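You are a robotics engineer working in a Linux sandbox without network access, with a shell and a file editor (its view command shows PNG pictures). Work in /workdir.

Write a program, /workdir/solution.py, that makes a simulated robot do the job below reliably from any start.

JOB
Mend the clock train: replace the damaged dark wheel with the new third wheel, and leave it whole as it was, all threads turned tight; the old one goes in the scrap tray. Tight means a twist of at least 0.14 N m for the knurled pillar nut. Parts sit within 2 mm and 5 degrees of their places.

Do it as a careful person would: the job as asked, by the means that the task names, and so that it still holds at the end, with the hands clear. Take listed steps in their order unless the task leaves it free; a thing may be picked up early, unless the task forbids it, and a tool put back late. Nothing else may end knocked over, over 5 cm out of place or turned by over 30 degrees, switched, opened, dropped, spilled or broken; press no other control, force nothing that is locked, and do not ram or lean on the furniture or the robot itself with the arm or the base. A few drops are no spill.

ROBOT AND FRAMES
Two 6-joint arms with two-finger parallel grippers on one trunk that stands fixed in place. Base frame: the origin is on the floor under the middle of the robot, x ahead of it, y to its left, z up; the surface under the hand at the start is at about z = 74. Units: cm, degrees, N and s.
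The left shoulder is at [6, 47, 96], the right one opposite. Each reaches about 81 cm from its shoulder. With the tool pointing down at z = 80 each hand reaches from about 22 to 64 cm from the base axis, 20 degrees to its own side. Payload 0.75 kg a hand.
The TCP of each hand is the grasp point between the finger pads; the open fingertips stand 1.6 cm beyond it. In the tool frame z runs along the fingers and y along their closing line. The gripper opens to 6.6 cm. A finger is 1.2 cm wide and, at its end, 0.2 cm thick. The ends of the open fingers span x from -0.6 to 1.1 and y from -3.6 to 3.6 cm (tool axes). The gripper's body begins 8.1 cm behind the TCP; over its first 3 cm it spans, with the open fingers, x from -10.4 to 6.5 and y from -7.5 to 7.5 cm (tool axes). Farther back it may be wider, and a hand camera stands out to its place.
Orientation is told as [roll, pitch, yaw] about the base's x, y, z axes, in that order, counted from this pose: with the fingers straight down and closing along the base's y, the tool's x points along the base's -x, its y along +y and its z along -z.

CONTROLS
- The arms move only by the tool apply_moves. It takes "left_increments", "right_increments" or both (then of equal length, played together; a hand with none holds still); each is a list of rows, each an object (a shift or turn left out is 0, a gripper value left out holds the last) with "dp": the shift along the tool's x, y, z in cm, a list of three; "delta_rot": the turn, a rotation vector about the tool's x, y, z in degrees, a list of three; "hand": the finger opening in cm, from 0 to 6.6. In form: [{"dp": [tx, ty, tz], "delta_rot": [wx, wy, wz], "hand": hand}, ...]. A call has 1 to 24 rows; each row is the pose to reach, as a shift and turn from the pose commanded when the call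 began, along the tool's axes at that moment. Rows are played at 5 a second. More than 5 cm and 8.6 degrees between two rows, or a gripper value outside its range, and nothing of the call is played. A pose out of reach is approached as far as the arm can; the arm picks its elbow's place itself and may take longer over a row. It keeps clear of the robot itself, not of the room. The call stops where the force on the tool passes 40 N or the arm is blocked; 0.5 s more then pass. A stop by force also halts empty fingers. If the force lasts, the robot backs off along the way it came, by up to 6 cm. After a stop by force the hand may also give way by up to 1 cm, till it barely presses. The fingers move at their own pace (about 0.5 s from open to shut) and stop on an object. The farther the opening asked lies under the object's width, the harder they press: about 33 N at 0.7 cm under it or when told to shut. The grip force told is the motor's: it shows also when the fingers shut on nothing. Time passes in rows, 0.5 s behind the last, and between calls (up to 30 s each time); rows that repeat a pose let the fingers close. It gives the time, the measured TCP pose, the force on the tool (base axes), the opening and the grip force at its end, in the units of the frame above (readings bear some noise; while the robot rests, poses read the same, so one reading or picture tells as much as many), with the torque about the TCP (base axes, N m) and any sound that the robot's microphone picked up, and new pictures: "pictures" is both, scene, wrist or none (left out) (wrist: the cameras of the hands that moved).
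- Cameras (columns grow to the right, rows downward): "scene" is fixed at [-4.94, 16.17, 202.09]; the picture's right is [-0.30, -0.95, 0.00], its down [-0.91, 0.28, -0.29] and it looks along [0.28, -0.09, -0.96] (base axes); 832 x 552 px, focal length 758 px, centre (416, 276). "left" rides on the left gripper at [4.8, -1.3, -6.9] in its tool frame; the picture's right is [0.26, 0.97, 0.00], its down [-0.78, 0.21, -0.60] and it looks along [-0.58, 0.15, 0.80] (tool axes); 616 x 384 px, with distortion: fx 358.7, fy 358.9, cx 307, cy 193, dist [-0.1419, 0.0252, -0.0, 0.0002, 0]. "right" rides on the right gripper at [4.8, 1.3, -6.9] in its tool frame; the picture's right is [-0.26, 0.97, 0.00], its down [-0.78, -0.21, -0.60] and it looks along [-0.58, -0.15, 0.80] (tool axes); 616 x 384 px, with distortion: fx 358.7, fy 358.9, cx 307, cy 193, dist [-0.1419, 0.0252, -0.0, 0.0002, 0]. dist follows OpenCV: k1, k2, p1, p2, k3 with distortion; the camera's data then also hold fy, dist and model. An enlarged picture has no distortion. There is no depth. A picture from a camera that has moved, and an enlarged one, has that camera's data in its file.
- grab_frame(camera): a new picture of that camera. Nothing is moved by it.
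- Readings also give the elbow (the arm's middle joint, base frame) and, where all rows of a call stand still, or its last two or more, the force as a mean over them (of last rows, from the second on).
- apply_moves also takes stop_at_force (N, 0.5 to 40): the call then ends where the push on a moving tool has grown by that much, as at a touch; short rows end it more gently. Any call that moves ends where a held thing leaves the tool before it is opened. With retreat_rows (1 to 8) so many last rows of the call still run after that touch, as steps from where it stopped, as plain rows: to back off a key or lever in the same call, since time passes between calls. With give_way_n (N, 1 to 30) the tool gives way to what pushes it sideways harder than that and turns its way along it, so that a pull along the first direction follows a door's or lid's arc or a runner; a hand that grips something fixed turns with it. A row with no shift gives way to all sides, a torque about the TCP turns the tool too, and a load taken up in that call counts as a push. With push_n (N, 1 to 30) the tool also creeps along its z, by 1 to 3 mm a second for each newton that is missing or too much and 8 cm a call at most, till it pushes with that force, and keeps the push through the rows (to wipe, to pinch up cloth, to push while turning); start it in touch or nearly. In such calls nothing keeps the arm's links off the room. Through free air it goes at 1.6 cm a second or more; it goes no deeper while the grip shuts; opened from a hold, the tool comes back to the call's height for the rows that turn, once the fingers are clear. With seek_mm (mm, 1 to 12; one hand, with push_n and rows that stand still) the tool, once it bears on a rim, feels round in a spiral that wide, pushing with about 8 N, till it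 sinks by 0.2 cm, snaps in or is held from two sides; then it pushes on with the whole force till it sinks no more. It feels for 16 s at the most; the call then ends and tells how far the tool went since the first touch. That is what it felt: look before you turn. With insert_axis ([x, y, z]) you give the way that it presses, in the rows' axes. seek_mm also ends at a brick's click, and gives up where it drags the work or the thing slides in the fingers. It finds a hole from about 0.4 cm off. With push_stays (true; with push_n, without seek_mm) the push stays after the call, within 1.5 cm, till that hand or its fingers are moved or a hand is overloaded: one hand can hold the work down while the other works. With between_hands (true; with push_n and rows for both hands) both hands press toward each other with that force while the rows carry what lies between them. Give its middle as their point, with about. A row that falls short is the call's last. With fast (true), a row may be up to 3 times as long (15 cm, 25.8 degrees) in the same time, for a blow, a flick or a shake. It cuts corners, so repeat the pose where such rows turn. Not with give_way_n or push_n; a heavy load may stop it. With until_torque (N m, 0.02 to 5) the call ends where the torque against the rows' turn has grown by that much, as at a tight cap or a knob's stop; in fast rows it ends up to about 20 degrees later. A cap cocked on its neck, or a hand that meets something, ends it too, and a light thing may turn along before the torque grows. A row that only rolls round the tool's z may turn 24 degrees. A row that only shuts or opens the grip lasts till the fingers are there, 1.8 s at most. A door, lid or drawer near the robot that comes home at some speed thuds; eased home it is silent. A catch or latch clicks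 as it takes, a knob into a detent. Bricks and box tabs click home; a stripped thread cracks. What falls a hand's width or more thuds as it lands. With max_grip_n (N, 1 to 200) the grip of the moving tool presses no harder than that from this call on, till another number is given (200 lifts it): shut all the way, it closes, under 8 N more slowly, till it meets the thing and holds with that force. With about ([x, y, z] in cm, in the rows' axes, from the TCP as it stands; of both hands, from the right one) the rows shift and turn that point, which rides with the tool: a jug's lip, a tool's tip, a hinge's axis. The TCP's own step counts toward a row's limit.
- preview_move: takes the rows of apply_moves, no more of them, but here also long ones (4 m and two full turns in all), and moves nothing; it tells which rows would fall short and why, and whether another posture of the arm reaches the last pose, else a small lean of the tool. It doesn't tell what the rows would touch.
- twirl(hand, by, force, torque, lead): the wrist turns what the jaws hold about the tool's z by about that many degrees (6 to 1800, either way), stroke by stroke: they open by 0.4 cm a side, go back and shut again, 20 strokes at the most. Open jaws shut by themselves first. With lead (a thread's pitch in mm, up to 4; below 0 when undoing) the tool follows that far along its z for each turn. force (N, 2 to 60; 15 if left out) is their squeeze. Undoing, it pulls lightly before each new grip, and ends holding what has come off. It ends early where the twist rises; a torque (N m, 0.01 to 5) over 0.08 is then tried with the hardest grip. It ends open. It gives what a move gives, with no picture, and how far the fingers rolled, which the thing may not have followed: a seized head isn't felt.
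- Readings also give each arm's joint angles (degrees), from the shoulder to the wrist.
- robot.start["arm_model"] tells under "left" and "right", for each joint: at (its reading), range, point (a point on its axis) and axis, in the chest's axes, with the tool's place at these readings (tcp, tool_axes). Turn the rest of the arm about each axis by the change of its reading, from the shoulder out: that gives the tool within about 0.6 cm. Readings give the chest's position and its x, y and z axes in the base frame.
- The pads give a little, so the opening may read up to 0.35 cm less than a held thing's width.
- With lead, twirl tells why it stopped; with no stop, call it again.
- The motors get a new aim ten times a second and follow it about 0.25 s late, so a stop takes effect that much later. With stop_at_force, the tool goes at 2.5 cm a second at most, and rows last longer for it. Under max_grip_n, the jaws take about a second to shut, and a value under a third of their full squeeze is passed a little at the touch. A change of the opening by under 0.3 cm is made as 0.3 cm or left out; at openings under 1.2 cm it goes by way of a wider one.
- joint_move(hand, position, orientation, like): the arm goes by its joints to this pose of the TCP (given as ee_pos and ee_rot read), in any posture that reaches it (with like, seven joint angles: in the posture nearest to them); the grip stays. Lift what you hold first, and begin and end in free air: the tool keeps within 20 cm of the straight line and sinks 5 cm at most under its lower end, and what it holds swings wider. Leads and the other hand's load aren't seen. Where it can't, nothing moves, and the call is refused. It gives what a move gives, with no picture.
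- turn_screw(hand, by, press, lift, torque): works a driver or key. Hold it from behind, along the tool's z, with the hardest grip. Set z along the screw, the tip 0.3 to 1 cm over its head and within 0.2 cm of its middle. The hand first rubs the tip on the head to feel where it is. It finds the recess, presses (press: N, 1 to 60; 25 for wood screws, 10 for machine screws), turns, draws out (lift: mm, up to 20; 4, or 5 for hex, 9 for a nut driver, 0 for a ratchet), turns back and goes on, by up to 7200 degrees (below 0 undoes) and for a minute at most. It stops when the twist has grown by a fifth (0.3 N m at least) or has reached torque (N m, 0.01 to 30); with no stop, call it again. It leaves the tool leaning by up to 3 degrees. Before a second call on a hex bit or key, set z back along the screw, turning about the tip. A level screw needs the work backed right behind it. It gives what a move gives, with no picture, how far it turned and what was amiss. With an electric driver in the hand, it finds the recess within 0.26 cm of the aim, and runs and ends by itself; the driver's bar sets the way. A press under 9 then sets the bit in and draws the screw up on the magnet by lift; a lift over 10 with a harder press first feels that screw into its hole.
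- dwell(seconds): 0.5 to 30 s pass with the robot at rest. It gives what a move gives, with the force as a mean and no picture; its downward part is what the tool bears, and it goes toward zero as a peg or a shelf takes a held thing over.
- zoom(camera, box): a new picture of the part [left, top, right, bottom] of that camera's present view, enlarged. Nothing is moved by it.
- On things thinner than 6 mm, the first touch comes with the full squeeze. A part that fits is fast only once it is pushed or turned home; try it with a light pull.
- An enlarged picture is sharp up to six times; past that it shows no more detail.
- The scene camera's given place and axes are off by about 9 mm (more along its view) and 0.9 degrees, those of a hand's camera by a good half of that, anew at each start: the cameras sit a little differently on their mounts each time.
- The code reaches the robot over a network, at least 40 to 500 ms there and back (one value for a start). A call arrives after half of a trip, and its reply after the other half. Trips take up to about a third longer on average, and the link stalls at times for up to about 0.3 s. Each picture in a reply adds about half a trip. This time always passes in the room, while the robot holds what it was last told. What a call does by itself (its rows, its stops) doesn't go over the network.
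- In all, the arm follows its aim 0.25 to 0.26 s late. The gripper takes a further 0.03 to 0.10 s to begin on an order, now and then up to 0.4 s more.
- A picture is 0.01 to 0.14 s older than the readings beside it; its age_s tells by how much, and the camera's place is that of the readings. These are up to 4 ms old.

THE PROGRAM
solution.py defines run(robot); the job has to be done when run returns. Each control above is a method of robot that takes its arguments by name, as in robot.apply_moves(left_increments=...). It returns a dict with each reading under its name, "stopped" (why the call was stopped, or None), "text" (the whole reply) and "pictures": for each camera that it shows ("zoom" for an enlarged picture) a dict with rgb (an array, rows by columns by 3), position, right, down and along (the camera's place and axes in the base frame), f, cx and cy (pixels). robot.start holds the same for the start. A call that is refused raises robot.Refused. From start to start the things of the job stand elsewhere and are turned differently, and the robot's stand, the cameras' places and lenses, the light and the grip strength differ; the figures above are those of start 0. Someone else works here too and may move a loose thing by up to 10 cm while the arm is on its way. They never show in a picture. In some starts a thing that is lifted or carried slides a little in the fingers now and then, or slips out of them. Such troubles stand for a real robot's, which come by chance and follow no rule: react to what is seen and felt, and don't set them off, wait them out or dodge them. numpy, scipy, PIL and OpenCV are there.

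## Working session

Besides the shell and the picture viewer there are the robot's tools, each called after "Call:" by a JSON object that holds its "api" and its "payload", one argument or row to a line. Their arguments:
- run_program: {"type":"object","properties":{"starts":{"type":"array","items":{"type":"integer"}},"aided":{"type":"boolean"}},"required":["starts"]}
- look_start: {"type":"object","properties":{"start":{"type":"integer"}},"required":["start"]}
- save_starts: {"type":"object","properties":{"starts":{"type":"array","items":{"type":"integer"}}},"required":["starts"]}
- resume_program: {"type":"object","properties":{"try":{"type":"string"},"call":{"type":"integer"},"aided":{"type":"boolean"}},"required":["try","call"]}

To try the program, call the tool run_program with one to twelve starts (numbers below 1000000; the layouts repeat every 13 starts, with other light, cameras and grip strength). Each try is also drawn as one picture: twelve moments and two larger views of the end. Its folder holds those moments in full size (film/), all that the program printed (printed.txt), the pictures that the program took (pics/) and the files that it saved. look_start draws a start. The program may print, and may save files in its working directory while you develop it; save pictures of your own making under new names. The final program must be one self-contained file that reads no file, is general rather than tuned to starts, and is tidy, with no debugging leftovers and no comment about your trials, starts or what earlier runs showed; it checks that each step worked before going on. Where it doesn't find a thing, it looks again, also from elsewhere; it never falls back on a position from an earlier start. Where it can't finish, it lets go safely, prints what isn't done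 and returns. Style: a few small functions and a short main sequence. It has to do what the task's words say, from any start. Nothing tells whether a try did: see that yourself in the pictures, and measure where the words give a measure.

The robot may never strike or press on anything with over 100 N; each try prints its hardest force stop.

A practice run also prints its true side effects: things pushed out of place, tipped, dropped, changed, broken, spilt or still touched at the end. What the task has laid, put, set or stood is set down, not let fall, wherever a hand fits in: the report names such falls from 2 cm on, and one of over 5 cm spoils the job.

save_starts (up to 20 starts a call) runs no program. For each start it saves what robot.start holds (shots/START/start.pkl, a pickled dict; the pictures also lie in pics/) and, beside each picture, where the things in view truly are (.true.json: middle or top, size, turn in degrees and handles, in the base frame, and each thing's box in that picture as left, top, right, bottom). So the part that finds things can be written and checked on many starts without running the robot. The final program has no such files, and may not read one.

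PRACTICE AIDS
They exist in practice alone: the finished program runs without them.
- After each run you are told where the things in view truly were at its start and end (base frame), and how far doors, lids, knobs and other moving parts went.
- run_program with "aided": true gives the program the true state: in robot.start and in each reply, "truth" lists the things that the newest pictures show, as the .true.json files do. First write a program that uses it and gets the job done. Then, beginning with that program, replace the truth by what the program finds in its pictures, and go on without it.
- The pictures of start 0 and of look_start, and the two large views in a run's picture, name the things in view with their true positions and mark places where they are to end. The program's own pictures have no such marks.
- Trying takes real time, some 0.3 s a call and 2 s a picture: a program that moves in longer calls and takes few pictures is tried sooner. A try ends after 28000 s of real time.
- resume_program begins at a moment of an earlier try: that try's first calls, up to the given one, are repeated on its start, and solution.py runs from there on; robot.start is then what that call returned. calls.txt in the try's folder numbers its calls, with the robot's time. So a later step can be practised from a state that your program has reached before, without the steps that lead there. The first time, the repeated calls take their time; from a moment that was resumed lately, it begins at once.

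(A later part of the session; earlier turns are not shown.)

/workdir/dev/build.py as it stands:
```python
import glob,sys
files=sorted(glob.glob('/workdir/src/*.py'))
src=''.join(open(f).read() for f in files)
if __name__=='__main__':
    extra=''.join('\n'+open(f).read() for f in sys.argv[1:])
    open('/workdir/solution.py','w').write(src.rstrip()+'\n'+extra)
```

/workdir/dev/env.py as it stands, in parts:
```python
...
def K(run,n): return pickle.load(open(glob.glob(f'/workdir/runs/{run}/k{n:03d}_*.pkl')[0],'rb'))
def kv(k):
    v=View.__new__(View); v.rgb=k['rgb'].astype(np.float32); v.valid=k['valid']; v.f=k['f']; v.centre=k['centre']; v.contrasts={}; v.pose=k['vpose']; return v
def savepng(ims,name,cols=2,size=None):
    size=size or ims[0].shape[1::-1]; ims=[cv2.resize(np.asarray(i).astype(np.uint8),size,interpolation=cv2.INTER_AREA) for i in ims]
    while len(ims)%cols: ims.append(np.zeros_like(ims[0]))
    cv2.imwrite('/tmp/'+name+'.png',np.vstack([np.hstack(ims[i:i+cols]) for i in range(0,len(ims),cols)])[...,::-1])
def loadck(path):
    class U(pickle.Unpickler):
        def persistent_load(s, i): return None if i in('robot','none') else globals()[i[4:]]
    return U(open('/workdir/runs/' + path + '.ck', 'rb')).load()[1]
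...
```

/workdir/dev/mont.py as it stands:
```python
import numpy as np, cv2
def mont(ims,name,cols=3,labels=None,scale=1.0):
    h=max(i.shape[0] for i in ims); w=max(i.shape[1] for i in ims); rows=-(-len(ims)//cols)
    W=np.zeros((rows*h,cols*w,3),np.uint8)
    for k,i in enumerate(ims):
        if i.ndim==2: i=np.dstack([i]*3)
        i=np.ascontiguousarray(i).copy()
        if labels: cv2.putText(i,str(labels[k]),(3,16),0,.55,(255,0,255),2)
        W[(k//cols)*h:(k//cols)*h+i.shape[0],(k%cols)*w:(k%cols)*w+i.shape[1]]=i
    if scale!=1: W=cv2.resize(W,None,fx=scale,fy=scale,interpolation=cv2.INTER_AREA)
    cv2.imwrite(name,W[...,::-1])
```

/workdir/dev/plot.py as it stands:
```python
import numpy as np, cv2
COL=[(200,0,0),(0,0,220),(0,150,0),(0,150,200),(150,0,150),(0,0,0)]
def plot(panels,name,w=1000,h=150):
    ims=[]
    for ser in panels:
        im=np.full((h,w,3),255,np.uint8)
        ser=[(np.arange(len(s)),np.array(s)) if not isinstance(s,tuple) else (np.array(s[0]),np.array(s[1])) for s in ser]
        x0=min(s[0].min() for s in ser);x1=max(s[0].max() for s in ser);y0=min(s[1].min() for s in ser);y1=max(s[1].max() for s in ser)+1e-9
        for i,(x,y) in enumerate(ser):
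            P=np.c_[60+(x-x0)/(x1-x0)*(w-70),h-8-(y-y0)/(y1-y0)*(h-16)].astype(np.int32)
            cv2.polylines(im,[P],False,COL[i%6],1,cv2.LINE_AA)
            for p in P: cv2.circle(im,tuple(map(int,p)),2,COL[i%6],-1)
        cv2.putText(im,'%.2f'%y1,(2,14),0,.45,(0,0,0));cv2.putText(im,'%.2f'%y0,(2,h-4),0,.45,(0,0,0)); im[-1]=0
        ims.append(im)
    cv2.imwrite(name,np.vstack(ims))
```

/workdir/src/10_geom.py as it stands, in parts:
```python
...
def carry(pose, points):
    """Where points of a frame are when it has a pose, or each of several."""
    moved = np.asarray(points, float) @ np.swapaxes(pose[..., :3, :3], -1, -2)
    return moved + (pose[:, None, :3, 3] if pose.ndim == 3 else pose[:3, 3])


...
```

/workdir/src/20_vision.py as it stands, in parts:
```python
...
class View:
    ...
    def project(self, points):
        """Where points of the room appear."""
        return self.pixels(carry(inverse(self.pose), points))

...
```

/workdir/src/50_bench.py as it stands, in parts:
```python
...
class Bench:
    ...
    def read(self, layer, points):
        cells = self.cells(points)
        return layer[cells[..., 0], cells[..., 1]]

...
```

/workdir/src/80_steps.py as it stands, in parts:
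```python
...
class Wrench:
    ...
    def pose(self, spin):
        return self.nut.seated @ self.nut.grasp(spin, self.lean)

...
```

Call:
{"api": "run_program", "payload": {
  "starts": [124,125,126,127,128,129,130,131,132,133,134,135],
  "aided": true
}}

```text
start 124: the program ran to its end; ended at 443 s after 234 calls; force stops 0; side effects: none; picture: runs/045_start124/film.png
truly, at the start (base frame, cm): spring barrel middle [50.7, -10.8, 78.9], turned -135.0 degrees; centre wheel middle [48.1, -13.5, 78.9], turned -135.0 degrees; third wheel middle [42.4, -2.3, 75.7], turned -130.0 degrees; escape wheel middle [43.8, -17.7, 78.9], turned -135.0 degrees; train bridge middle [47.7, -13.8, 81.8], turned -135.0 degrees; knurled pillar nut middle [53.9, -7.6, 82.7], turned -135.0 degrees; knurled pillar nut middle [41.6, -19.9, 82.7], turned -135.0 degrees; damaged dark wheel middle [45.8, -15.7, 78.9], turned -135.0 degrees; scrap top [36.9, -27.3, 74.4], turned 47.0 degrees; scrap tray middle [36.9, -27.3, 75.2], turned 47.0 degrees; wheel block middle [59.4, 1.4, 75.0], turned -135.0 degrees; sweep hand middle [66.5, 23.3, 76.1], turned -135.0 degrees
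truly, at the end (base frame, cm): spring barrel middle [50.7, -10.8, 78.9], turned -135.0 degrees; centre wheel middle [47.6, -13.1, 78.9], turned -136.0 degrees; third wheel middle [47.0, 6.3, 75.8], turned -22.0 degrees; escape wheel middle [41.8, -4.8, 76.1], turned 117.0 degrees; train bridge middle [34.5, -4.2, 74.2], turned -135.0 degrees; knurled pillar nut middle [34.6, -11.2, 74.7], turned -123.0 degrees; knurled pillar nut middle [28.8, -17.2, 74.7], turned -48.0 degrees; damaged dark wheel middle [45.2, -14.7, 78.9], turned -154.0 degrees; scrap top [36.9, -27.3, 74.4], turned 47.0 degrees; scrap tray middle [36.9, -27.3, 75.2], turned 47.0 degrees; sweep hand middle [66.5, 23.3, 76.1], turned -135.0 degrees; long clock hand middle [70.6, 27.0, 76.0], turned -135.0 degrees
Trying again: the escape wheel slipped out of the fingers.
 Trying again: the damaged wheel slipped out of the fingers.
 Trying again: the damaged wheel lies out of reach.
 Trying again: the damaged wheel lies out of reach.
 Stopped the damaged wheel lies out of reach

start 125: the program ran to its end; ended at 528 s after 267 calls; force stops 0; side effects: none; picture: runs/045_start125/film.png
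truly, at the start (base frame, cm): spring barrel middle [50.7, -10.8, 78.9], turned -135.0 degrees; centre wheel middle [48.1, -13.5, 78.9], turned -135.0 degrees; third wheel middle [32.9, -16.9, 75.7], turned -64.0 degrees; escape wheel middle [43.8, -17.8, 78.9], turned -135.0 degrees; train bridge middle [47.7, -13.8, 81.8], turned -135.0 degrees; knurled pillar nut middle [53.9, -7.6, 82.7], turned -135.0 degrees; knurled pillar nut middle [41.6, -19.9, 82.7], turned -135.0 degrees; damaged dark wheel middle [45.8, -15.8, 78.9], turned -135.0 degrees; scrap top [31.1, -26.2, 74.4], turned -135.0 degrees; scrap tray middle [31.1, -26.2, 75.2], turned -135.0 degrees; leaflet middle [59.1, -30.3, 87.3], turned -133.0 degrees; wheel block middle [59.4, 1.4, 75.0], turned -135.0 degrees
truly, at the end (base frame, cm): spring barrel middle [50.7, -10.8, 78.9], turned -135.0 degrees; centre wheel middle [47.5, -13.3, 78.9], turned -151.0 degrees; third wheel middle [32.9, -16.9, 75.7], turned -64.0 degrees; escape wheel middle [44.4, -12.1, 78.0], turned -158.0 degrees; train bridge middle [40.8, -3.2, 74.2], turned -105.0 degrees; knurled pillar nut middle [46.9, 2.8, 74.7], turned -132.0 degrees; knurled pillar nut middle [35.1, -9.1, 74.7], turned -63.0 degrees; damaged dark wheel middle [45.5, -16.2, 78.9], turned -136.0 degrees; scrap top [31.1, -26.2, 74.4], turned -135.0 degrees; leaflet middle [59.1, -30.3, 87.3], turned -133.0 degrees; scrap tray middle [31.1, -26.2, 75.2], turned -135.0 degrees; sweep hand middle [66.5, 23.3, 76.1], turned -135.0 degrees
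Trying again: the escape wheel slipped out of the fingers.
 Trying again: the escape wheel lies out of reach.
 Trying again: the fingers missed the escape wheel.
 Stopped the escape wheel lies out of reach

start 126: the program ran to its end; ended at 1022 s after 414 calls; force stops 5, the hardest at 43 N; side effects: none; picture: runs/045_start126/film.png
truly, at the start (base frame, cm): spring barrel middle [50.7, -10.8, 78.9], turned -135.0 degrees; centre wheel middle [48.1, -13.5, 78.9], turned -135.0 degrees; third wheel middle [38.3, -9.0, 75.7], turned -97.0 degrees; escape wheel middle [43.8, -17.7, 78.9], turned -135.0 degrees; train bridge middle [47.7, -13.8, 81.8], turned -135.0 degrees; knurled pillar nut middle [53.9, -7.6, 82.7], turned -135.0 degrees; knurled pillar nut middle [41.6, -19.9, 82.7], turned -135.0 degrees; damaged dark wheel middle [45.8, -15.7, 78.9], turned -135.0 degrees; scrap top [36.3, -27.9, 74.4], turned 133.0 degrees; scrap tray middle [36.3, -27.9, 75.2], turned 133.0 degrees; wheel block middle [59.4, 1.4, 75.0], turned -135.0 degrees; leaflet middle [73.2, -24.6, 87.3], turned -150.0 degrees; sweep hand middle [66.5, 23.3, 76.1], turned -135.0 degrees
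truly, at the end (base frame, cm): spring barrel middle [50.7, -10.8, 78.9], turned -135.0 degrees; centre wheel middle [48.0, -13.5, 78.9], turned -136.0 degrees; third wheel middle [36.5, -28.2, 76.1], turned 99.0 degrees; escape wheel middle [28.2, -12.9, 75.2], turned 119.0 degrees; train bridge middle [38.7, -1.0, 74.2], turned -135.0 degrees; knurled pillar nut middle [31.7, -16.9, 74.7], turned 163.0 degrees; knurled pillar nut middle [27.1, -21.8, 74.7], turned -59.0 degrees; damaged dark wheel middle [36.1, -27.7, 78.2], turned 45.0 degrees; scrap top [36.3, -27.9, 74.4], turned 133.0 degrees; scrap tray middle [36.3, -27.9, 75.2], turned 133.0 degrees
Trying again: the escape wheel slipped out of the fingers.
 Trying again: the damaged wheel slipped out of the fingers.
 Trying again: the new wheel is nowhere to be seen.
 Trying again: the new wheel lies out of reach.
 Trying again: the new wheel lies out of reach.
 Stopped the new wheel lies out of reach

start 127: the program ran to its end; ended at 1114 s after 541 calls; force stops 0; side effects: none; picture: runs/045_start127/film.png
truly, at the start (base frame, cm): spring barrel middle [54.2, -7.3, 78.9], turned -135.0 degrees; centre wheel middle [51.6, -9.9, 78.9], turned -135.0 degrees; third wheel middle [51.5, 0.7, 75.8], turned 143.0 degrees; escape wheel middle [47.3, -14.2, 78.9], turned -135.0 degrees; train bridge middle [51.3, -10.3, 81.8], turned -135.0 degrees; knurled pillar nut middle [57.4, -4.1, 82.7], turned -135.0 degrees; knurled pillar nut middle [45.1, -16.4, 82.7], turned -135.0 degrees; damaged dark wheel middle [49.3, -12.2, 78.9], turned -135.0 degrees; scrap top [34.6, -22.6, 74.4], turned -135.0 degrees; scrap tray middle [34.6, -22.6, 75.2], turned -135.0 degrees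; wheel block middle [62.9, 4.9, 75.0], turned -135.0 degrees; leaflet middle [70.8, -20.6, 87.3], turned -127.0 degrees
truly, at the end (base frame, cm): spring barrel middle [54.2, -7.3, 78.9], turned -135.0 degrees; centre wheel middle [51.6, -9.9, 78.9], turned -135.0 degrees; third wheel middle [49.3, -12.2, 78.9], turned -5.0 degrees; escape wheel middle [47.3, -14.2, 78.9], turned 42.0 degrees; train bridge middle [51.3, -10.2, 81.8], turned -135.0 degrees; knurled pillar nut middle [43.7, 0.3, 74.7], turned -99.0 degrees; knurled pillar nut middle [42.0, -32.9, 74.7], turned -61.0 degrees; damaged dark wheel middle [34.6, -22.6, 76.1], turned -87.0 degrees; scrap top [34.6, -22.6, 74.4], turned -135.0 degrees; scrap tray middle [34.6, -22.6, 75.2], turned -135.0 degrees
Trying again: the escape wheel slipped out of the fingers.
 Trying again: the damaged wheel slipped out of the fingers.
 Trying again: the right arm was held up on its way.

start 128: the program ran to its end; ended at 774 s after 420 calls; force stops 0; side effects: none; picture: runs/045_start128/film.png
truly, at the start (base frame, cm): spring barrel middle [38.5, 8.2, 78.9], turned -90.0 degrees; centre wheel middle [38.5, 4.5, 78.9], turned -90.0 degrees; third wheel middle [43.9, 7.3, 76.9], turned 176.0 degrees; escape wheel middle [38.5, -1.6, 78.9], turned -90.0 degrees; train bridge middle [38.5, 4.0, 81.8], turned -90.0 degrees; knurled pillar nut middle [38.5, 12.7, 82.7], turned -90.0 degrees; knurled pillar nut middle [38.5, -4.7, 82.7], turned -90.0 degrees; damaged dark wheel middle [38.5, 1.2, 78.9], turned -90.0 degrees; scrap top [35.5, -16.5, 74.4], turned -90.0 degrees; scrap tray middle [35.5, -16.5, 75.2], turned -90.0 degrees; wheel block middle [36.0, 23.0, 75.0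], turned -90.0 degrees; leaflet middle [62.0, 15.7, 87.3], turned -85.0 degrees; sweep hand middle [25.5, 43.5, 76.1], turned -90.0 degrees
truly, at the end (base frame, cm): spring barrel middle [38.5, 8.2, 78.9], turned -90.0 degrees; centre wheel middle [38.5, 4.5, 78.9], turned -90.0 degrees; third wheel middle [38.5, 1.2, 78.9], turned -33.0 degrees; escape wheel middle [38.5, -1.6, 78.9], turned -152.0 degrees; train bridge middle [38.5, 4.0, 81.8], turned -90.0 degrees; knurled pillar nut middle [26.1, 27.7, 74.7], turned 0.0 degrees; knurled pillar nut middle [48.0, -15.9, 74.7], turned -26.0 degrees; damaged dark wheel middle [35.5, -16.3, 76.1], turned -132.0 degrees; scrap top [35.5, -16.5, 74.4], turned -90.0 degrees; glazed clock bezel middle [42.0, 54.5, 74.7], turned -90.0 degrees; long clock hand middle [25.9, 49.0, 76.0], turned -90.0 degrees; hour stud middle [27.9, 59.8, 76.1], turned -90.0 degrees; sweep hand middle [25.5, 43.5, 76.1], turned -90.0 degrees; short clock hand middle [25.0, 54.5, 76.0], turned -90.0 degrees; hands board middle [25.7, 53.0, 75.0], turned -90.0 degrees; hour stud middle [23.5, 59.8, 76.1], turned -90.0 degrees
Trying again: the escape wheel slipped out of the fingers.
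 Trying again: the damaged wheel slipped out of the fingers.
 Trying again: the escape wheel slipped out of the fingers.

start 129: the program ran to its end; ended at 548 s after 252 calls; force stops 0; side effects: none; picture: runs/045_start129/film.png
truly, at the start (base frame, cm): spring barrel middle [38.5, 8.2, 78.9], turned -90.0 degrees; centre wheel middle [38.5, 4.5, 78.9], turned -90.0 degrees; third wheel middle [48.9, 17.0, 75.7], turned 48.0 degrees; escape wheel middle [38.5, -1.6, 78.9], turned -90.0 degrees; train bridge middle [38.5, 4.0, 81.8], turned -90.0 degrees; knurled pillar nut middle [38.5, 12.7, 82.7], turned -90.0 degrees; knurled pillar nut middle [38.5, -4.7, 82.7], turned -90.0 degrees; damaged dark wheel middle [38.5, 1.2, 78.9], turned -90.0 degrees; scrap top [35.5, -16.5, 74.4], turned -90.0 degrees; scrap tray middle [35.5, -16.5, 75.2], turned -90.0 degrees; wheel block middle [36.0, 23.0, 75.0], turned -90.0 degrees; leaflet middle [65.9, 5.2, 87.3], turned -97.0 degrees
truly, at the end (base frame, cm): spring barrel middle [38.5, 8.2, 78.9], turned -90.0 degrees; centre wheel middle [38.5, 4.5, 78.9], turned -90.0 degrees; third wheel middle [48.9, 17.0, 75.7], turned 48.0 degrees; escape wheel middle [39.1, -0.1, 77.4], turned -134.0 degrees; train bridge middle [26.9, 3.1, 74.2], turned -90.0 degrees; knurled pillar nut middle [48.9, 24.6, 74.7], turned -3.0 degrees; knurled pillar nut middle [46.8, -17.6, 74.7], turned -19.0 degrees; damaged dark wheel middle [38.5, 1.3, 78.9], turned -93.0 degrees; scrap top [35.5, -16.5, 74.4], turned -90.0 degrees; glazed clock bezel middle [42.0, 54.5, 74.7], turned -90.0 degrees; long clock hand middle [25.9, 49.0, 76.0], turned -90.0 degrees; hour stud middle [27.9, 59.8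, 76.1], turned -90.0 degrees; sweep hand middle [25.5, 43.5, 76.1], turned -90.0 degrees; short clock hand middle [25.0, 54.5, 76.0], turned -90.0 degrees; hands board middle [25.7, 53.0, 75.0], turned -90.0 degrees; hour stud middle [23.5, 59.8, 76.1], turned -90.0 degrees
Trying again: the escape wheel slipped out of the fingers.
 Trying again: the escape wheel lies out of reach.
 Trying again: the escape wheel lies out of reach.
 Stopped the escape wheel lies out of reach

start 130: the program ran to its end; ended at 562 s after 261 calls; force stops 0; side effects: none; picture: runs/045_start130/film.png
truly, at the start (base frame, cm): spring barrel middle [38.5, 8.2, 78.9], turned -90.0 degrees; centre wheel middle [38.5, 4.5, 78.9], turned -90.0 degrees; third wheel middle [30.8, 17.0, 75.7], turned 88.0 degrees; escape wheel middle [38.5, -1.6, 78.9], turned -90.0 degrees; train bridge middle [38.5, 4.0, 81.8], turned -90.0 degrees; knurled pillar nut middle [38.5, 12.7, 82.7], turned -90.0 degrees; knurled pillar nut middle [38.5, -4.7, 82.7], turned -90.0 degrees; damaged dark wheel middle [38.5, 1.3, 78.9], turned -90.0 degrees; scrap top [35.5, -16.5, 74.4], turned -90.0 degrees; scrap tray middle [35.5, -16.5, 75.2], turned -90.0 degrees; wheel block middle [36.0, 23.0, 75.0], turned -90.0 degrees; leaflet middle [60.8, 6.8, 87.3], turned -101.0 degrees; sweep hand middle [25.5, 43.5, 76.1], turned -90.0 degrees
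truly, at the end (base frame, cm): spring barrel middle [38.5, 8.2, 78.9], turned -90.0 degrees; centre wheel middle [38.5, 4.5, 78.9], turned -90.0 degrees; third wheel middle [30.8, 17.0, 75.7], turned 88.0 degrees; escape wheel middle [38.4, -0.3, 77.4], turned -109.0 degrees; train bridge middle [27.8, 1.9, 74.2], turned -91.0 degrees; knurled pillar nut middle [47.5, 27.5, 74.7], turned 57.0 degrees; knurled pillar nut middle [26.2, -12.6, 74.7], turned -75.0 degrees; damaged dark wheel middle [38.3, 1.5, 78.9], turned -87.0 degrees; scrap top [35.5, -16.5, 74.4], turned -90.0 degrees; glazed clock bezel middle [42.0, 54.5, 74.7], turned -90.0 degrees; long clock hand middle [25.8, 49.0, 76.0], turned -90.0 degrees; sweep hand middle [25.5, 43.5, 76.1], turned -90.0 degrees; hands board middle [25.7, 53.0, 75.0], turned -90.0 degrees; wheel block middle [36.0, 23.0, 75.0], turned -90.0 degrees; leaflet middle [66.3, 73.5, 87.3], turned -90.0 degrees; wooden clock case middle [42.8, 73.5, 75.1], turned -90.0 degrees
Trying again: the escape wheel slipped out of the fingers.
 Trying again: the escape wheel lies out of reach.
 Trying again: the escape wheel lies out of reach.
 Stopped the escape wheel lies out of reach

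start 131: the program ran to its end; ended at 875 s after 461 calls; force stops 0; side effects: none; picture: runs/045_start131/film.png
truly, at the start (base frame, cm): spring barrel middle [38.5, 8.2, 78.9], turned -90.0 degrees; centre wheel middle [38.5, 4.5, 78.9], turned -90.0 degrees; third wheel middle [46.3, -2.5, 75.8], turned 167.0 degrees; escape wheel middle [38.5, -1.6, 78.9], turned -90.0 degrees; train bridge middle [38.5, 4.0, 81.8], turned -90.0 degrees; knurled pillar nut middle [38.5, 12.7, 82.7], turned -90.0 degrees; knurled pillar nut middle [38.5, -4.7, 82.7], turned -90.0 degrees; damaged dark wheel middle [38.5, 1.2, 78.9], turned -90.0 degrees; scrap top [35.5, -16.5, 74.4], turned -90.0 degrees; scrap tray middle [35.5, -16.5, 75.2], turned -90.0 degrees; wheel block middle [36.0, 23.0, 75.0], turned -90.0 degrees; sweep hand middle [25.5, 43.5, 76.1], turned -90.0 degrees; leaflet middle [68.1, 7.6, 87.3], turned -86.0 degrees
truly, at the end (base frame, cm): spring barrel middle [38.5, 8.2, 78.9], turned -90.0 degrees; centre wheel middle [38.5, 4.5, 78.9], turned -88.0 degrees; third wheel middle [38.5, 1.3, 78.9], turned -60.0 degrees; escape wheel middle [38.5, -1.6, 78.9], turned -70.0 degrees; train bridge middle [38.5, 4.0, 81.8], turned -90.0 degrees; knurled pillar nut middle [48.9, 20.2, 74.7], turned -2.0 degrees; knurled pillar nut middle [48.2, -12.7, 74.7], turned -27.0 degrees; damaged dark wheel middle [36.2, -16.1, 76.1], turned 178.0 degrees; scrap top [35.5, -16.5, 74.4], turned -90.0 degrees; glazed clock bezel middle [42.0, 54.5, 74.7], turned -90.0 degrees; long clock hand middle [25.9, 49.0, 76.0], turned -90.0 degrees; hour stud middle [27.9, 59.8, 76.1], turned -90.0 degrees; sweep hand middle [25.5, 43.5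, 76.1], turned -90.0 degrees; short clock hand middle [25.0, 54.5, 76.0], turned -90.0 degrees; hands board middle [25.7, 53.0, 75.0], turned -90.0 degrees; hour stud middle [23.5, 59.8, 76.1], turned -90.0 degrees
Trying again: the escape wheel slipped out of the fingers.
 Trying again: the damaged wheel slipped out of the fingers.
 Trying again: the new wheel slipped out of the fingers.

start 132: the program ran to its end; ended at 825 s after 453 calls; force stops 0; side effects: none; picture: runs/045_start132/film.png
truly, at the start (base frame, cm): spring barrel middle [54.2, -7.3, 78.9], turned -135.0 degrees; centre wheel middle [51.6, -9.9, 78.9], turned -135.0 degrees; third wheel middle [50.6, 18.2, 75.7], turned 56.0 degrees; escape wheel middle [47.3, -14.2, 78.9], turned -135.0 degrees; train bridge middle [51.3, -10.3, 81.8], turned -135.0 degrees; knurled pillar nut middle [57.4, -4.1, 82.7], turned -135.0 degrees; knurled pillar nut middle [45.1, -16.4, 82.7], turned -135.0 degrees; damaged dark wheel middle [49.3, -12.2, 78.9], turned -135.0 degrees; scrap top [34.6, -22.6, 74.4], turned -135.0 degrees; wheel block middle [55.6, 10.5, 75.0], turned -129.0 degrees; scrap tray middle [34.6, -22.6, 75.2], turned -135.0 degrees
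truly, at the end (base frame, cm): spring barrel middle [54.2, -7.3, 78.9], turned -135.0 degrees; centre wheel middle [51.6, -9.9, 78.9], turned -135.0 degrees; third wheel middle [49.3, -12.2, 78.9], turned 26.0 degrees; escape wheel middle [46.0, -13.4, 78.8], turned 92.0 degrees; train bridge middle [35.5, -9.4, 74.2], turned -135.0 degrees; knurled pillar nut middle [42.7, -0.3, 74.7], turned -84.0 degrees; knurled pillar nut middle [29.5, -11.1, 74.7], turned -47.0 degrees; damaged dark wheel middle [30.7, -22.5, 76.1], turned -50.0 degrees; scrap top [34.6, -22.6, 74.4], turned -135.0 degrees; scrap tray middle [34.6, -22.6, 75.2], turned -135.0 degrees
Trying again: the escape wheel slipped out of the fingers.
 Trying again: the damaged wheel slipped out of the fingers.
 Trying again: the escape wheel slipped out of the fingers.
 Trying again: the escape wheel lies out of reach.
 Trying again: the escape wheel lies out of reach.
 Stopped the escape wheel lies out of reach

start 133: the program ran to its end; ended at 676 s after 375 calls; force stops 0; side effects: ct worn was dropped, not set down; picture: runs/045_start133/film.png
truly, at the start (base frame, cm): spring barrel middle [54.2, -7.3, 78.9], turned -135.0 degrees; centre wheel middle [51.6, -9.9, 78.9], turned -135.0 degrees; third wheel middle [49.4, 7.2, 75.7], turned -51.0 degrees; escape wheel middle [47.3, -14.2, 78.9], turned -135.0 degrees; train bridge middle [51.3, -10.3, 81.8], turned -135.0 degrees; knurled pillar nut middle [57.4, -4.1, 82.7], turned -135.0 degrees; knurled pillar nut middle [45.1, -16.4, 82.7], turned -135.0 degrees; damaged dark wheel middle [49.3, -12.2, 78.9], turned -135.0 degrees; scrap top [34.6, -22.6, 74.4], turned -135.0 degrees; scrap tray middle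 [34.6, -22.6, 75.2], turned -135.0 degrees; leaflet middle [69.8, -27.8, 87.3], turned -116.0 degrees
truly, at the end (base frame, cm): spring barrel middle [54.2, -7.3, 78.9], turned -135.0 degrees; centre wheel middle [51.6, -9.9, 78.9], turned -135.0 degrees; third wheel middle [49.4, 7.2, 75.7], turned -51.0 degrees; escape wheel middle [42.4, -33.6, 75.2], turned -58.0 degrees; train bridge middle [39.0, -5.1, 74.2], turned -150.0 degrees; knurled pillar nut middle [41.5, 3.7, 74.7], turned -102.0 degrees; knurled pillar nut middle [47.0, -28.7, 74.7], turned -89.0 degrees; damaged dark wheel middle [44.3, -0.2, 76.3], turned 18.0 degrees; scrap top [34.6, -22.6, 74.4], turned -135.0 degrees; leaflet middle [69.8, -27.8, 87.3], turned -116.0 degrees; scrap tray middle [34.6, -22.6, 75.2], turned -135.0 degrees
Trying again: the escape wheel slipped out of the fingers.
 Trying again: the damaged wheel slipped out of the fingers.
 Trying again: the damaged wheel could not be picked up.
 Trying again: the damaged wheel lies out of reach.
 Stopped the damaged wheel lies out of reach

start 134: the program ran to its end; ended at 766 s after 389 calls; force stops 0; side effects: none; picture: runs/045_start134/film.png
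truly, at the start (base frame, cm): spring barrel middle [38.5, 8.2, 78.9], turned -90.0 degrees; centre wheel middle [38.5, 4.5, 78.9], turned -90.0 degrees; third wheel middle [28.4, 9.8, 75.7], turned 100.0 degrees; escape wheel middle [38.5, -1.6, 78.9], turned -90.0 degrees; train bridge middle [38.5, 4.0, 81.8], turned -90.0 degrees; knurled pillar nut middle [38.5, 12.7, 82.7], turned -90.0 degrees; knurled pillar nut middle [38.5, -4.7, 82.7], turned -90.0 degrees; damaged dark wheel middle [38.5, 1.2, 78.9], turned -90.0 degrees; scrap top [42.8, -13.3, 74.4], turned -91.0 degrees; scrap tray middle [42.8, -13.3, 75.2], turned -91.0 degrees; wheel block middle [36.0, 23.0, 75.0], turned -90.0 degrees; leaflet middle [66.9, 10.4, 87.3], turned -98.0 degrees; sweep hand middle [25.5, 43.5, 76.1], turned -90.0 degrees
truly, at the end (base frame, cm): spring barrel middle [38.5, 8.2, 78.9], turned -90.0 degrees; centre wheel middle [38.5, 4.5, 78.9], turned -92.0 degrees; third wheel middle [26.9, 10.4, 75.7], turned 34.0 degrees; escape wheel middle [30.7, -16.5, 75.2], turned 95.0 degrees; train bridge middle [27.9, -3.5, 74.2], turned -91.0 degrees; knurled pillar nut middle [49.2, 20.2, 74.7], turned -15.0 degrees; knurled pillar nut middle [30.8, -12.7, 74.7], turned -19.0 degrees; damaged dark wheel middle [30.8, 10.2, 76.2], turned 17.0 degrees; scrap top [42.8, -13.6, 74.4], turned -91.0 degrees; glazed clock bezel middle [42.0, 54.5, 74.7], turned -90.0 degrees; long clock hand middle [25.9, 49.0, 76.0], turned -90.0 degrees; sweep hand middle [25.5, 43.5, 76.1], turned -90.0 degrees; hour stud middle [27.9, 59.8, 76.1], turned -90.0 degrees; short clock hand middle [25.0, 54.5, 76.0], turned -90.0 degrees; hands board middle [25.7, 53.0, 75.0], turned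 -90.0 degrees; hour stud middle [23.5, 59.8, 76.1], turned -90.0 degrees
Trying again: the escape wheel slipped out of the fingers.
 Trying again: the escape wheel could not be picked up.
 Trying again: the damaged wheel slipped out of the fingers.
 Trying again: the fingers missed the damaged wheel.
 Trying again: the damaged wheel lies out of reach.
 Stopped the damaged wheel lies out of reach

start 135: the program ran to its end; ended at 851 s after 523 calls; force stops 0; side effects: none; picture: runs/045_start135/film.png
truly, at the start (base frame, cm): spring barrel middle [38.5, -1.8, 78.9], turned -90.0 degrees; centre wheel middle [38.5, -5.5, 78.9], turned -90.0 degrees; third wheel middle [33.7, 23.4, 75.7], turned 78.0 degrees; escape wheel middle [38.5, -11.6, 78.9], turned -90.0 degrees; train bridge middle [38.5, -6.0, 81.8], turned -90.0 degrees; knurled pillar nut middle [38.5, 2.7, 82.7], turned -90.0 degrees; knurled pillar nut middle [38.5, -14.7, 82.7], turned -90.0 degrees; damaged dark wheel middle [38.5, -8.7, 78.9], turned -90.0 degrees; scrap top [35.5, -26.5, 74.4], turned -90.0 degrees; wheel block middle [36.0, 13.0, 75.0], turned -90.0 degrees; sweep hand middle [25.5, 33.5, 76.1], turned -90.0 degrees; scrap tray middle [35.5, -26.5, 75.2], turned -90.0 degrees; long clock hand middle [25.8, 39.0, 76.0], turned -90.0 degrees; leaflet middle [65.5, -8.2, 87.3], turned -99.0 degrees; hands board middle [25.7, 43.0, 75.0], turned -90.0 degrees; short clock hand middle [24.9, 44.5, 76.0], turned -90.0 degrees
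truly, at the end (base frame, cm): spring barrel middle [38.5, -1.8, 78.9], turned -90.0 degrees; centre wheel middle [34.7, -6.4, 77.8], turned -97.0 degrees; third wheel middle [38.5, -8.8, 78.9], turned -1.0 degrees; escape wheel middle [38.5, -11.6, 78.9], turned 44.0 degrees; train bridge middle [38.5, -5.9, 81.8], turned -90.0 degrees; knurled pillar nut middle [48.5, 13.1, 74.7], turned 0.0 degrees; knurled pillar nut middle [47.2, -22.8, 74.7], turned 4.0 degrees; damaged dark wheel middle [35.6, -26.7, 76.1], turned -172.0 degrees; scrap top [35.5, -26.5, 74.4], turned -90.0 degrees; glazed clock bezel middle [42.0, 44.5, 74.7], turned -90.0 degrees; hour stud middle [27.9, 49.8, 76.1], turned -90.0 degrees; wooden clock case middle [42.8, 63.5, 75.1], turned -90.0 degrees; short clock hand middle [24.9, 44.5, 76.0], turned -90.0 degrees; hour stud middle [23.5, 49.8, 76.1], turned -90.0 degrees; leaflet middle [66.3, 63.5, 87.3], turned -90.0 degrees; long clock hand middle [25.8, 39.0, 76.0], turned -90.0 degrees
Trying again: the escape wheel slipped out of the fingers.
 Trying again: the damaged wheel slipped out of the fingers.
 Trying again: the left arm was held up on its way.
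```

```bash
cd /workdir; cat > dev/drops.sh <<'E'
for d in /workdir/runs/$1_start*; do echo "#### ${d##*start}"; grep -E "^(DROP|   wheels|   found| LODGED| STRAI|Trying|Stopped|CRASH)" $d/log.txt | sed -e 's/array//g; s/ base .*//; s/Trying again/T/; s/LODGED \[\([0-9]*\)[^]]*\]/LODGED k\1/' | grep -v "slipped out" | awk '/^DROP.*natural/{n++; if(n>1){skip=1}} /^DROP.*from \[/{n=0;skip=0} /^Stopped/{skip=0} !skip' | cut -c1-170; done
E
bash dev/drops.sh 045
```

```text
#### 124
DROP escape wheel from [11.51 -5.74 11.25] truth [([-2.2, -10.5, 2.1], 129)]
   wheels [('thi', 60), ('esc', 129), ('dam', 10)]
   found False [-5.55 -8.07  2.03] tilt 55
 STRAIGHTEN damaged wheel 10.9 [('thi', 59), ('esc', 129), ('dam', 10)] t 372.3
 STRAIGHTEN centre wheel 7.4 [('cen', 7), ('thi', 59), ('esc', 129)] t 391.1
DROP damaged wheel from [ 2.58 -0.07 17.96] truth [([2.4, -1.1, 4.9], 23)]
   wheels [('cen', 12), ('thi', 59), ('esc', 129), ('dam', 23)]
   found False [-13.54 -14.72   1.8 ] tilt 60
T: the damaged wheel lies out of reach.
DROP damaged wheel from natural truth [([2.4, -1.1, 4.9], 23)]
   wheels [('cen', 12), ('thi', 59), ('esc', 129), ('dam', 23)]
   found False [-13.55 -14.71   1.81] tilt 60
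T: the damaged wheel lies out of reach.
Stopped the damaged wheel lies out of reach
#### 125
DROP escape wheel from [ 5.7  -3.54 13.43] truth [([1.2, -3.3, 4.2], 39)]
   wheels [('cen', 11), ('thi', 60), ('esc', 39), ('dam', 10)]
 LODGED k44 escape wheel (([ 46.24, -13.21,  78.87]), 'tilt 100 score 0.58') [(([ 42.7 , -11.72,  78.2 ]), 39)]
   found False [-0.26  0.23  4.87] tilt 100
T: the escape wheel lies out of reach.
DROP escape wheel from natural truth [([1.2, -3.3, 4.2], 39)]
   wheels [('cen', 11), ('thi', 60), ('esc', 39), ('dam', 10)]
 LODGED k68 escape wheel (([ 46.18, -13.17,  78.93]), 'tilt 106 score 0.60') [(([ 42.7 , -11.72,  78.2 ]), 39)]
   found False [-0.25  0.16  4.93] tilt 106
T: the fingers missed the escape wheel.
Stopped the escape wheel lies out of reach
#### 126
DROP escape wheel from [ 5.23  0.19 13.72] truth [([5.7, 7.6, 1.2], 70)]
   wheels [('thi', 60), ('esc', 70)]
   found False [5.76 7.61 1.3 ] tilt 72
DROP damaged wheel from [ 2.59 -0.12 13.62] truth [([0.1, -7.6, 1.7], 60)]
   wheels [('cen', 9), ('thi', 59), ('esc', 70), ('dam', 60)]
   found False [-2.64 -8.52  1.79] tilt 60
 STRAIGHTEN centre wheel 9.2 [('cen', 9), ('thi', 60), ('esc', 70), ('dam', 30)] t 613.3
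T: the new wheel is nowhere to be seen.
DROP new wheel from natural truth [([18.1, 2.3, 2.1], 60)]
   wheels [('thi', 60), ('esc', 70), ('dam', 30)]
 LODGED k98 new wheel (([ 41.71, -24.19,  74.97]), 'tilt 106 score 0.35') [(([ 36.71, -28.31,  76.1 ]), 60)]
   found False [11.65  2.92  0.97] tilt 106
T: the new wheel lies out of reach.
Stopped the new wheel lies out of reach
#### 127
DROP escape wheel from [ 5.24 -0.01  9.13] truth [([7.3, -1.8, 3.4], 70)]
   wheels [('thi', 59), ('esc', 70)]
 LODGED k44 escape wheel (([ 44.07, -13.52,  77.4 ]), 'tilt 75 score 0.52') [(([ 43.75, -13.63,  77.4 ]), 70)]
   found False [ 6.98 -1.62  3.4 ] tilt 75
DROP damaged wheel from [ 2.65  0.12 12.79] truth [([2.5, -0.5, 4.9], 11)]
   wheels [('thi', 59), ('esc', 71), ('dam', 11)]
 LODGED k74 damaged wheel (([50.95, -9.83, 78.76]), 'tilt 94 score 0.37') [(([ 48.05, -11.11,  78.9 ]), 11)]
   found True [2.75 0.   4.9 ] tilt 0
 STRAIGHTEN damaged wheel 10.3 [('thi', 59), ('esc', 71), ('dam', 11)] t 672.7
T: the right arm was held up on its way.
DROP new wheel from [ 2.59 -0.04  6.29] truth [([11.3, -7.5, 1.7], 60)]
   wheels [('thi', 60), ('esc', 71), ('dam', 60)]
   found False [11.27 -7.57  1.85] tilt 62
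#### 128
DROP escape wheel from [ 6.66 -0.04 13.96] truth [([9.4, -15.0, 1.2], 70)]
   wheels [('thi', 28), ('esc', 70)]
   found False [  9.43 -15.07   1.28] tilt 72
DROP damaged wheel from [ 2.85 -0.18  9.32] truth [([2.8, -0.0, 4.9], 0)]
   wheels [('thi', 28), ('esc', 71)]
 LODGED k53 damaged wheel (([37.38,  5.55, 78.34]), 'tilt 96 score 0.34') [(([39.88,  0.93, 78.9 ]), 0)]
   found True [ 2.75 -0.    4.9 ] tilt 0
DROP escape wheel from [ 5.93 -0.21  6.32] truth [([7.4, -8.7, 1.2], 71)]
   wheels [('esc', 71), ('dam', 60)]
   found False [ 7.32 -8.88  1.33] tilt 74
#### 129
DROP escape wheel from [ 5.6  -0.23 12.94] truth [([4.1, 0.6, 3.4], 71)]
   wheels [('thi', 60), ('esc', 71), ('dam', 1)]
 LODGED k46 escape wheel (([38.99, -1.31, 77.49]), 'tilt 71 score 0.55') [(([39.17, -1.37, 77.4 ]), 71)]
   found False [4.04 0.41 3.49] tilt 71
T: the escape wheel lies out of reach.
DROP escape wheel from natural truth [([4.1, 0.6, 3.4], 71)]
   wheels [('thi', 60), ('esc', 71), ('dam', 1)]
 LODGED k74 escape wheel (([38.99, -1.32, 77.51]), 'tilt 72 score 0.54') [(([39.17, -1.37, 77.4 ]), 71)]
   found False [4.05 0.42 3.51] tilt 72
T: the escape wheel lies out of reach.
Stopped the escape wheel lies out of reach
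#### 130
DROP escape wheel from [ 5.55 -0.07 13.2 ] truth [([4.3, -0.1, 3.4], 70)]
   wheels [('thi', 60), ('esc', 70), ('dam', 7)]
 LODGED k46 escape wheel (([37.72,  1.04, 77.52]), 'tilt 69 score 0.62') [(([37.81,  1.01, 77.4 ]), 70)]
   found False [ 4.27 -0.19  3.52] tilt 69
T: the escape wheel lies out of reach.
DROP escape wheel from natural truth [([4.3, -0.1, 3.4], 70)]
   wheels [('thi', 60), ('esc', 70), ('dam', 7)]
 LODGED k74 escape wheel (([37.71,  1.06, 77.58]), 'tilt 69 score 0.64') [(([37.81,  1.01, 77.4 ]), 70)]
   found False [ 4.25 -0.2   3.58] tilt 69
T: the escape wheel lies out of reach.
Stopped the escape wheel lies out of reach
#### 131
DROP escape wheel from [ 5.71 -0.1  10.84] truth [([6.1, 0.4, 4.9], 12)]
   wheels [('thi', 59), ('esc', 12)]
 LODGED k45 escape wheel (([34.09,  4.76, 78.53]), 'tilt 100 score 0.37') [(([37.04, -2.63, 78.9 ]), 12)]
   found True [5.58 0.   4.9 ] tilt 0
 STRAIGHTEN escape wheel 13.5 [('thi', 59), ('esc', 12)] t 395.0
DROP damaged wheel from [ 2.72  0.06 18.09] truth [([4.9, -0.9, 4.0], 59)]
   wheels [('thi', 59), ('esc', 71), ('dam', 59)]
 LODGED k80 damaged wheel (([35.49, -1.19, 78.71]), 'tilt 90 score 0.53') [(([35.73, -1.45, 78.  ]), 59)]
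   found False [ 4.64 -1.13  4.71] tilt 90
DROP new wheel from [ 3.15 -0.19  9.57] truth [([14.3, 6.6, 1.8], 59)]
   wheels [('cen', 12), ('thi', 59), ('esc', 71), ('dam', 60)]
   found False [14.39  6.66  1.8 ] tilt 61
 STRAIGHTEN centre wheel 13.3 [('cen', 12), ('thi', 59), ('esc', 71), ('dam', 60)] t 653.0
#### 132
DROP escape wheel from [ 5.39  0.08 13.63] truth [([9.1, -15.6, 1.2], 70)]
   wheels [('thi', 60), ('esc', 70), ('dam', 11)]
   found False [  8.96 -15.54   1.28] tilt 71
 STRAIGHTEN damaged wheel 12.4 [('thi', 60), ('esc', 71), ('dam', 11)] t 392.4
DROP damaged wheel from [ 2.75 -0.06 13.26] truth [([-1.8, -6.6, 2.1], 78)]
   wheels [('thi', 60), ('esc', 71), ('dam', 78)]
   found False [-1.82 -6.78  2.13] tilt 80
DROP escape wheel from [5.59 0.06 6.12] truth [([5.9, -1.6, 4.8], 30)]
   wheels [('esc', 30), ('dam', 60)]
 LODGED k88 escape wheel (([51.85, -9.88, 78.65]), 'tilt 86 score 0.40') [(([ 46.76, -13.9 ,  78.8 ]), 30)]
   found False [-0.51 -0.86  4.65] tilt 86
T: the escape wheel lies out of reach.
DROP escape wheel from natural truth [([5.9, -1.6, 4.8], 30)]
   wheels [('esc', 30), ('dam', 60)]
 LODGED k112 escape wheel (([51.81, -9.87, 78.71]), 'tilt 90 score 0.41') [(([ 46.76, -13.9 ,  78.8 ]), 30)]
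   found False [-0.48 -0.9   4.71] tilt 90
T: the escape wheel lies out of reach.
Stopped the escape wheel lies out of reach
#### 133
DROP escape wheel from [ 5.44  0.16 13.53] truth [([18.7, -16.0, 1.2], 70)]
   wheels [('thi', 60), ('esc', 70)]
   found False [ 18.61 -15.81   1.3 ] tilt 72
DROP damaged wheel from [ 2.77  0.21 12.82] truth [([-2.2, -12.1, 2.3], 123)]
   wheels [('thi', 60), ('esc', 70), ('dam', 123)]
 LODGED k53 damaged wheel (([ 52.18, -11.14,  78.81]), 'tilt 92 score 0.27') [(([44.47, -0.83, 76.3 ]), 123)]
   found True [2.75 0.   4.9 ] tilt 0
T: the damaged wheel could not be picked up.
DROP damaged wheel from natural truth [([-2.2, -12.1, 2.3], 123)]
   wheels [('thi', 60), ('esc', 70), ('dam', 123)]
 LODGED k84 damaged wheel (([ 52.14, -11.14,  78.92]), 'tilt 97 score 0.35') [(([44.47, -0.83, 76.3 ]), 123)]
   found False [-0.39  0.63  4.92] tilt 97
T: the damaged wheel lies out of reach.
Stopped the damaged wheel lies out of reach
#### 134
DROP escape wheel from [ 5.58  0.02 13.18] truth [([5.4, 0.0, 5.2], 25)]
   wheels [('thi', 60), ('esc', 25), ('dam', 1)]
 LODGED k45 escape wheel (([36.73,  5.55, 78.77]), 'tilt 89 score 0.33') [(([37.62, -0.29, 79.2 ]), 25)]
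   found True [5.58 0.   4.9 ] tilt 0
 STRAIGHTEN escape wheel 14.3 [('thi', 60), ('esc', 25), ('dam', 1)] t 386.4
 STRAIGHTEN escape wheel 15.3 [('thi', 60), ('esc', 25)] t 408.6
 STRAIGHTEN escape wheel 16.2 [('thi', 60), ('esc', 27), ('dam', 1)] t 427.4
 STRAIGHTEN damaged wheel 11.8 [('thi', 60), ('esc', 71), ('dam', 12)] t 445.0
T: the escape wheel could not be picked up.
DROP escape wheel from natural truth [([10.4, 3.3, 2.4], 71)]
   wheels [('thi', 60), ('esc', 71)]
   found False [10.02  4.01  1.33] tilt 69
DROP damaged wheel from [ 2.59 -0.02  9.9 ] truth [([-6.2, -7.7, 2.2], 130)]
   wheels [('thi', 60), ('esc', 71), ('dam', 130)]
 LODGED k91 damaged wheel (([31.93, 12.09, 78.04]), 'tilt 54 score 0.40') [(([29.78, 11.22, 76.2 ]), 130)]
   found False [-7.04 -5.54  4.04] tilt 54
T: the fingers missed the damaged wheel.
DROP damaged wheel from natural truth [([-6.2, -7.7, 2.2], 130)]
   wheels [('thi', 60), ('esc', 71), ('dam', 130)]
   found False [ -6.48 -11.63   1.8 ] tilt 60
T: the damaged wheel lies out of reach.
Stopped the damaged wheel lies out of reach
#### 135
DROP escape wheel from [ 5.2  -0.05 18.35] truth [([-1.6, 3.6, 2.7], 85)]
   wheels [('thi', 60), ('esc', 85), ('dam', 12)]
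 LODGED k45 escape wheel (([43.39, -5.04, 76.8 ]), 'tilt 88 score 0.49') [(([43.09, -5.06, 76.7 ]), 85)]
   found False [-1.62  3.91  2.8 ] tilt 88
 STRAIGHTEN centre wheel 11.9 [('cen', 12), ('thi', 60), ('esc', 71), ('dam', 12)] t 390.7
 STRAIGHTEN damaged wheel 11.7 [('thi', 60), ('esc', 71), ('dam', 12)] t 412.4
DROP damaged wheel from [ 2.56  0.11 18.22] truth [([1.0, 2.2, 3.9], 60)]
   wheels [('cen', 7), ('thi', 60), ('esc', 71), ('dam', 60)]
 LODGED k81 damaged wheel (([41.6 , -7.6 , 77.99]), 'tilt 60 score 0.70') [(([41.67, -7.65, 77.9 ]), 60)]
   found False [0.95 2.14 3.99] tilt 60
T: the left arm was held up on its way.
DROP new wheel from [ 2.7  -0.09  5.81] truth [([-12.2, 10.3, 1.7], 60)]
   wheels [('cen', 64), ('thi', 60), ('esc', 71), ('dam', 60)]
   found False [-12.32  10.35   1.83] tilt 61
```

```bash
cd /workdir
for d in runs/02[489]_* runs/03[019]_* runs/043_*; do [ -f $d/log.txt ] && awk -v d=${d#runs/} '/^==/{s=$2" "$3; c[s]++} /slipped out|^LOST/{print "SLIP", s, "|", $4,$5, d} END{for(k in c) print "STEP", k}' $d/log.txt; done > /tmp/x.txt; grep STEP /tmp/x.txt | sort | uniq -c; grep SLIP /tmp/x.txt | sort | awk '{k=$2" "$3; a[k]=a[k]" "$NF} END{for(k in a) print k, a[k]}'
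```

```text
     61 STEP fit escape
     52 STEP fit first
     64 STEP fit new
     53 STEP fit second
     54 STEP fit train
     64 STEP scrap damaged
     64 STEP take_out escape
     72 STEP take_out first
     69 STEP take_out second
     68 STEP take_out train
fit new  039_start57
fit escape  043_start70
take_out train  030_start31 030_start38 031_start47 031_start54
fit train  028_start20 030_start39 031_start55 031_start55
take_out first  030_start42
take_out second  031_start43 039_start54
fit first  030_start41
```

```bash
cd /workdir; cat > /tmp/a.py <<'E'
exec(open('dev/env.py').read())
ims=[]
for s,n in ((125,44),(129,46),(130,46),(132,88),(134,45)):
    w=loadck(f'045_start{s}/take_out2')
    for j in (0,1,2):
        v=kv(K(f'045_start{s}',n+j)); c=carry(w.movement.pose,[3.5,0,5]); r=7.5*v.f/np.linalg.norm(c-v.pose[:3,3])
        ims.append(cv2.getRectSubPix(v.rgb.astype(np.uint8),(int(2*r),int(1.6*r)),tuple(v.project(c).tolist())))
savepng([cv2.resize(i,(400,320),interpolation=cv2.INTER_CUBIC) for i in ims],'a',3)
E
python3 /tmp/a.py
```

```text
(no output)
```

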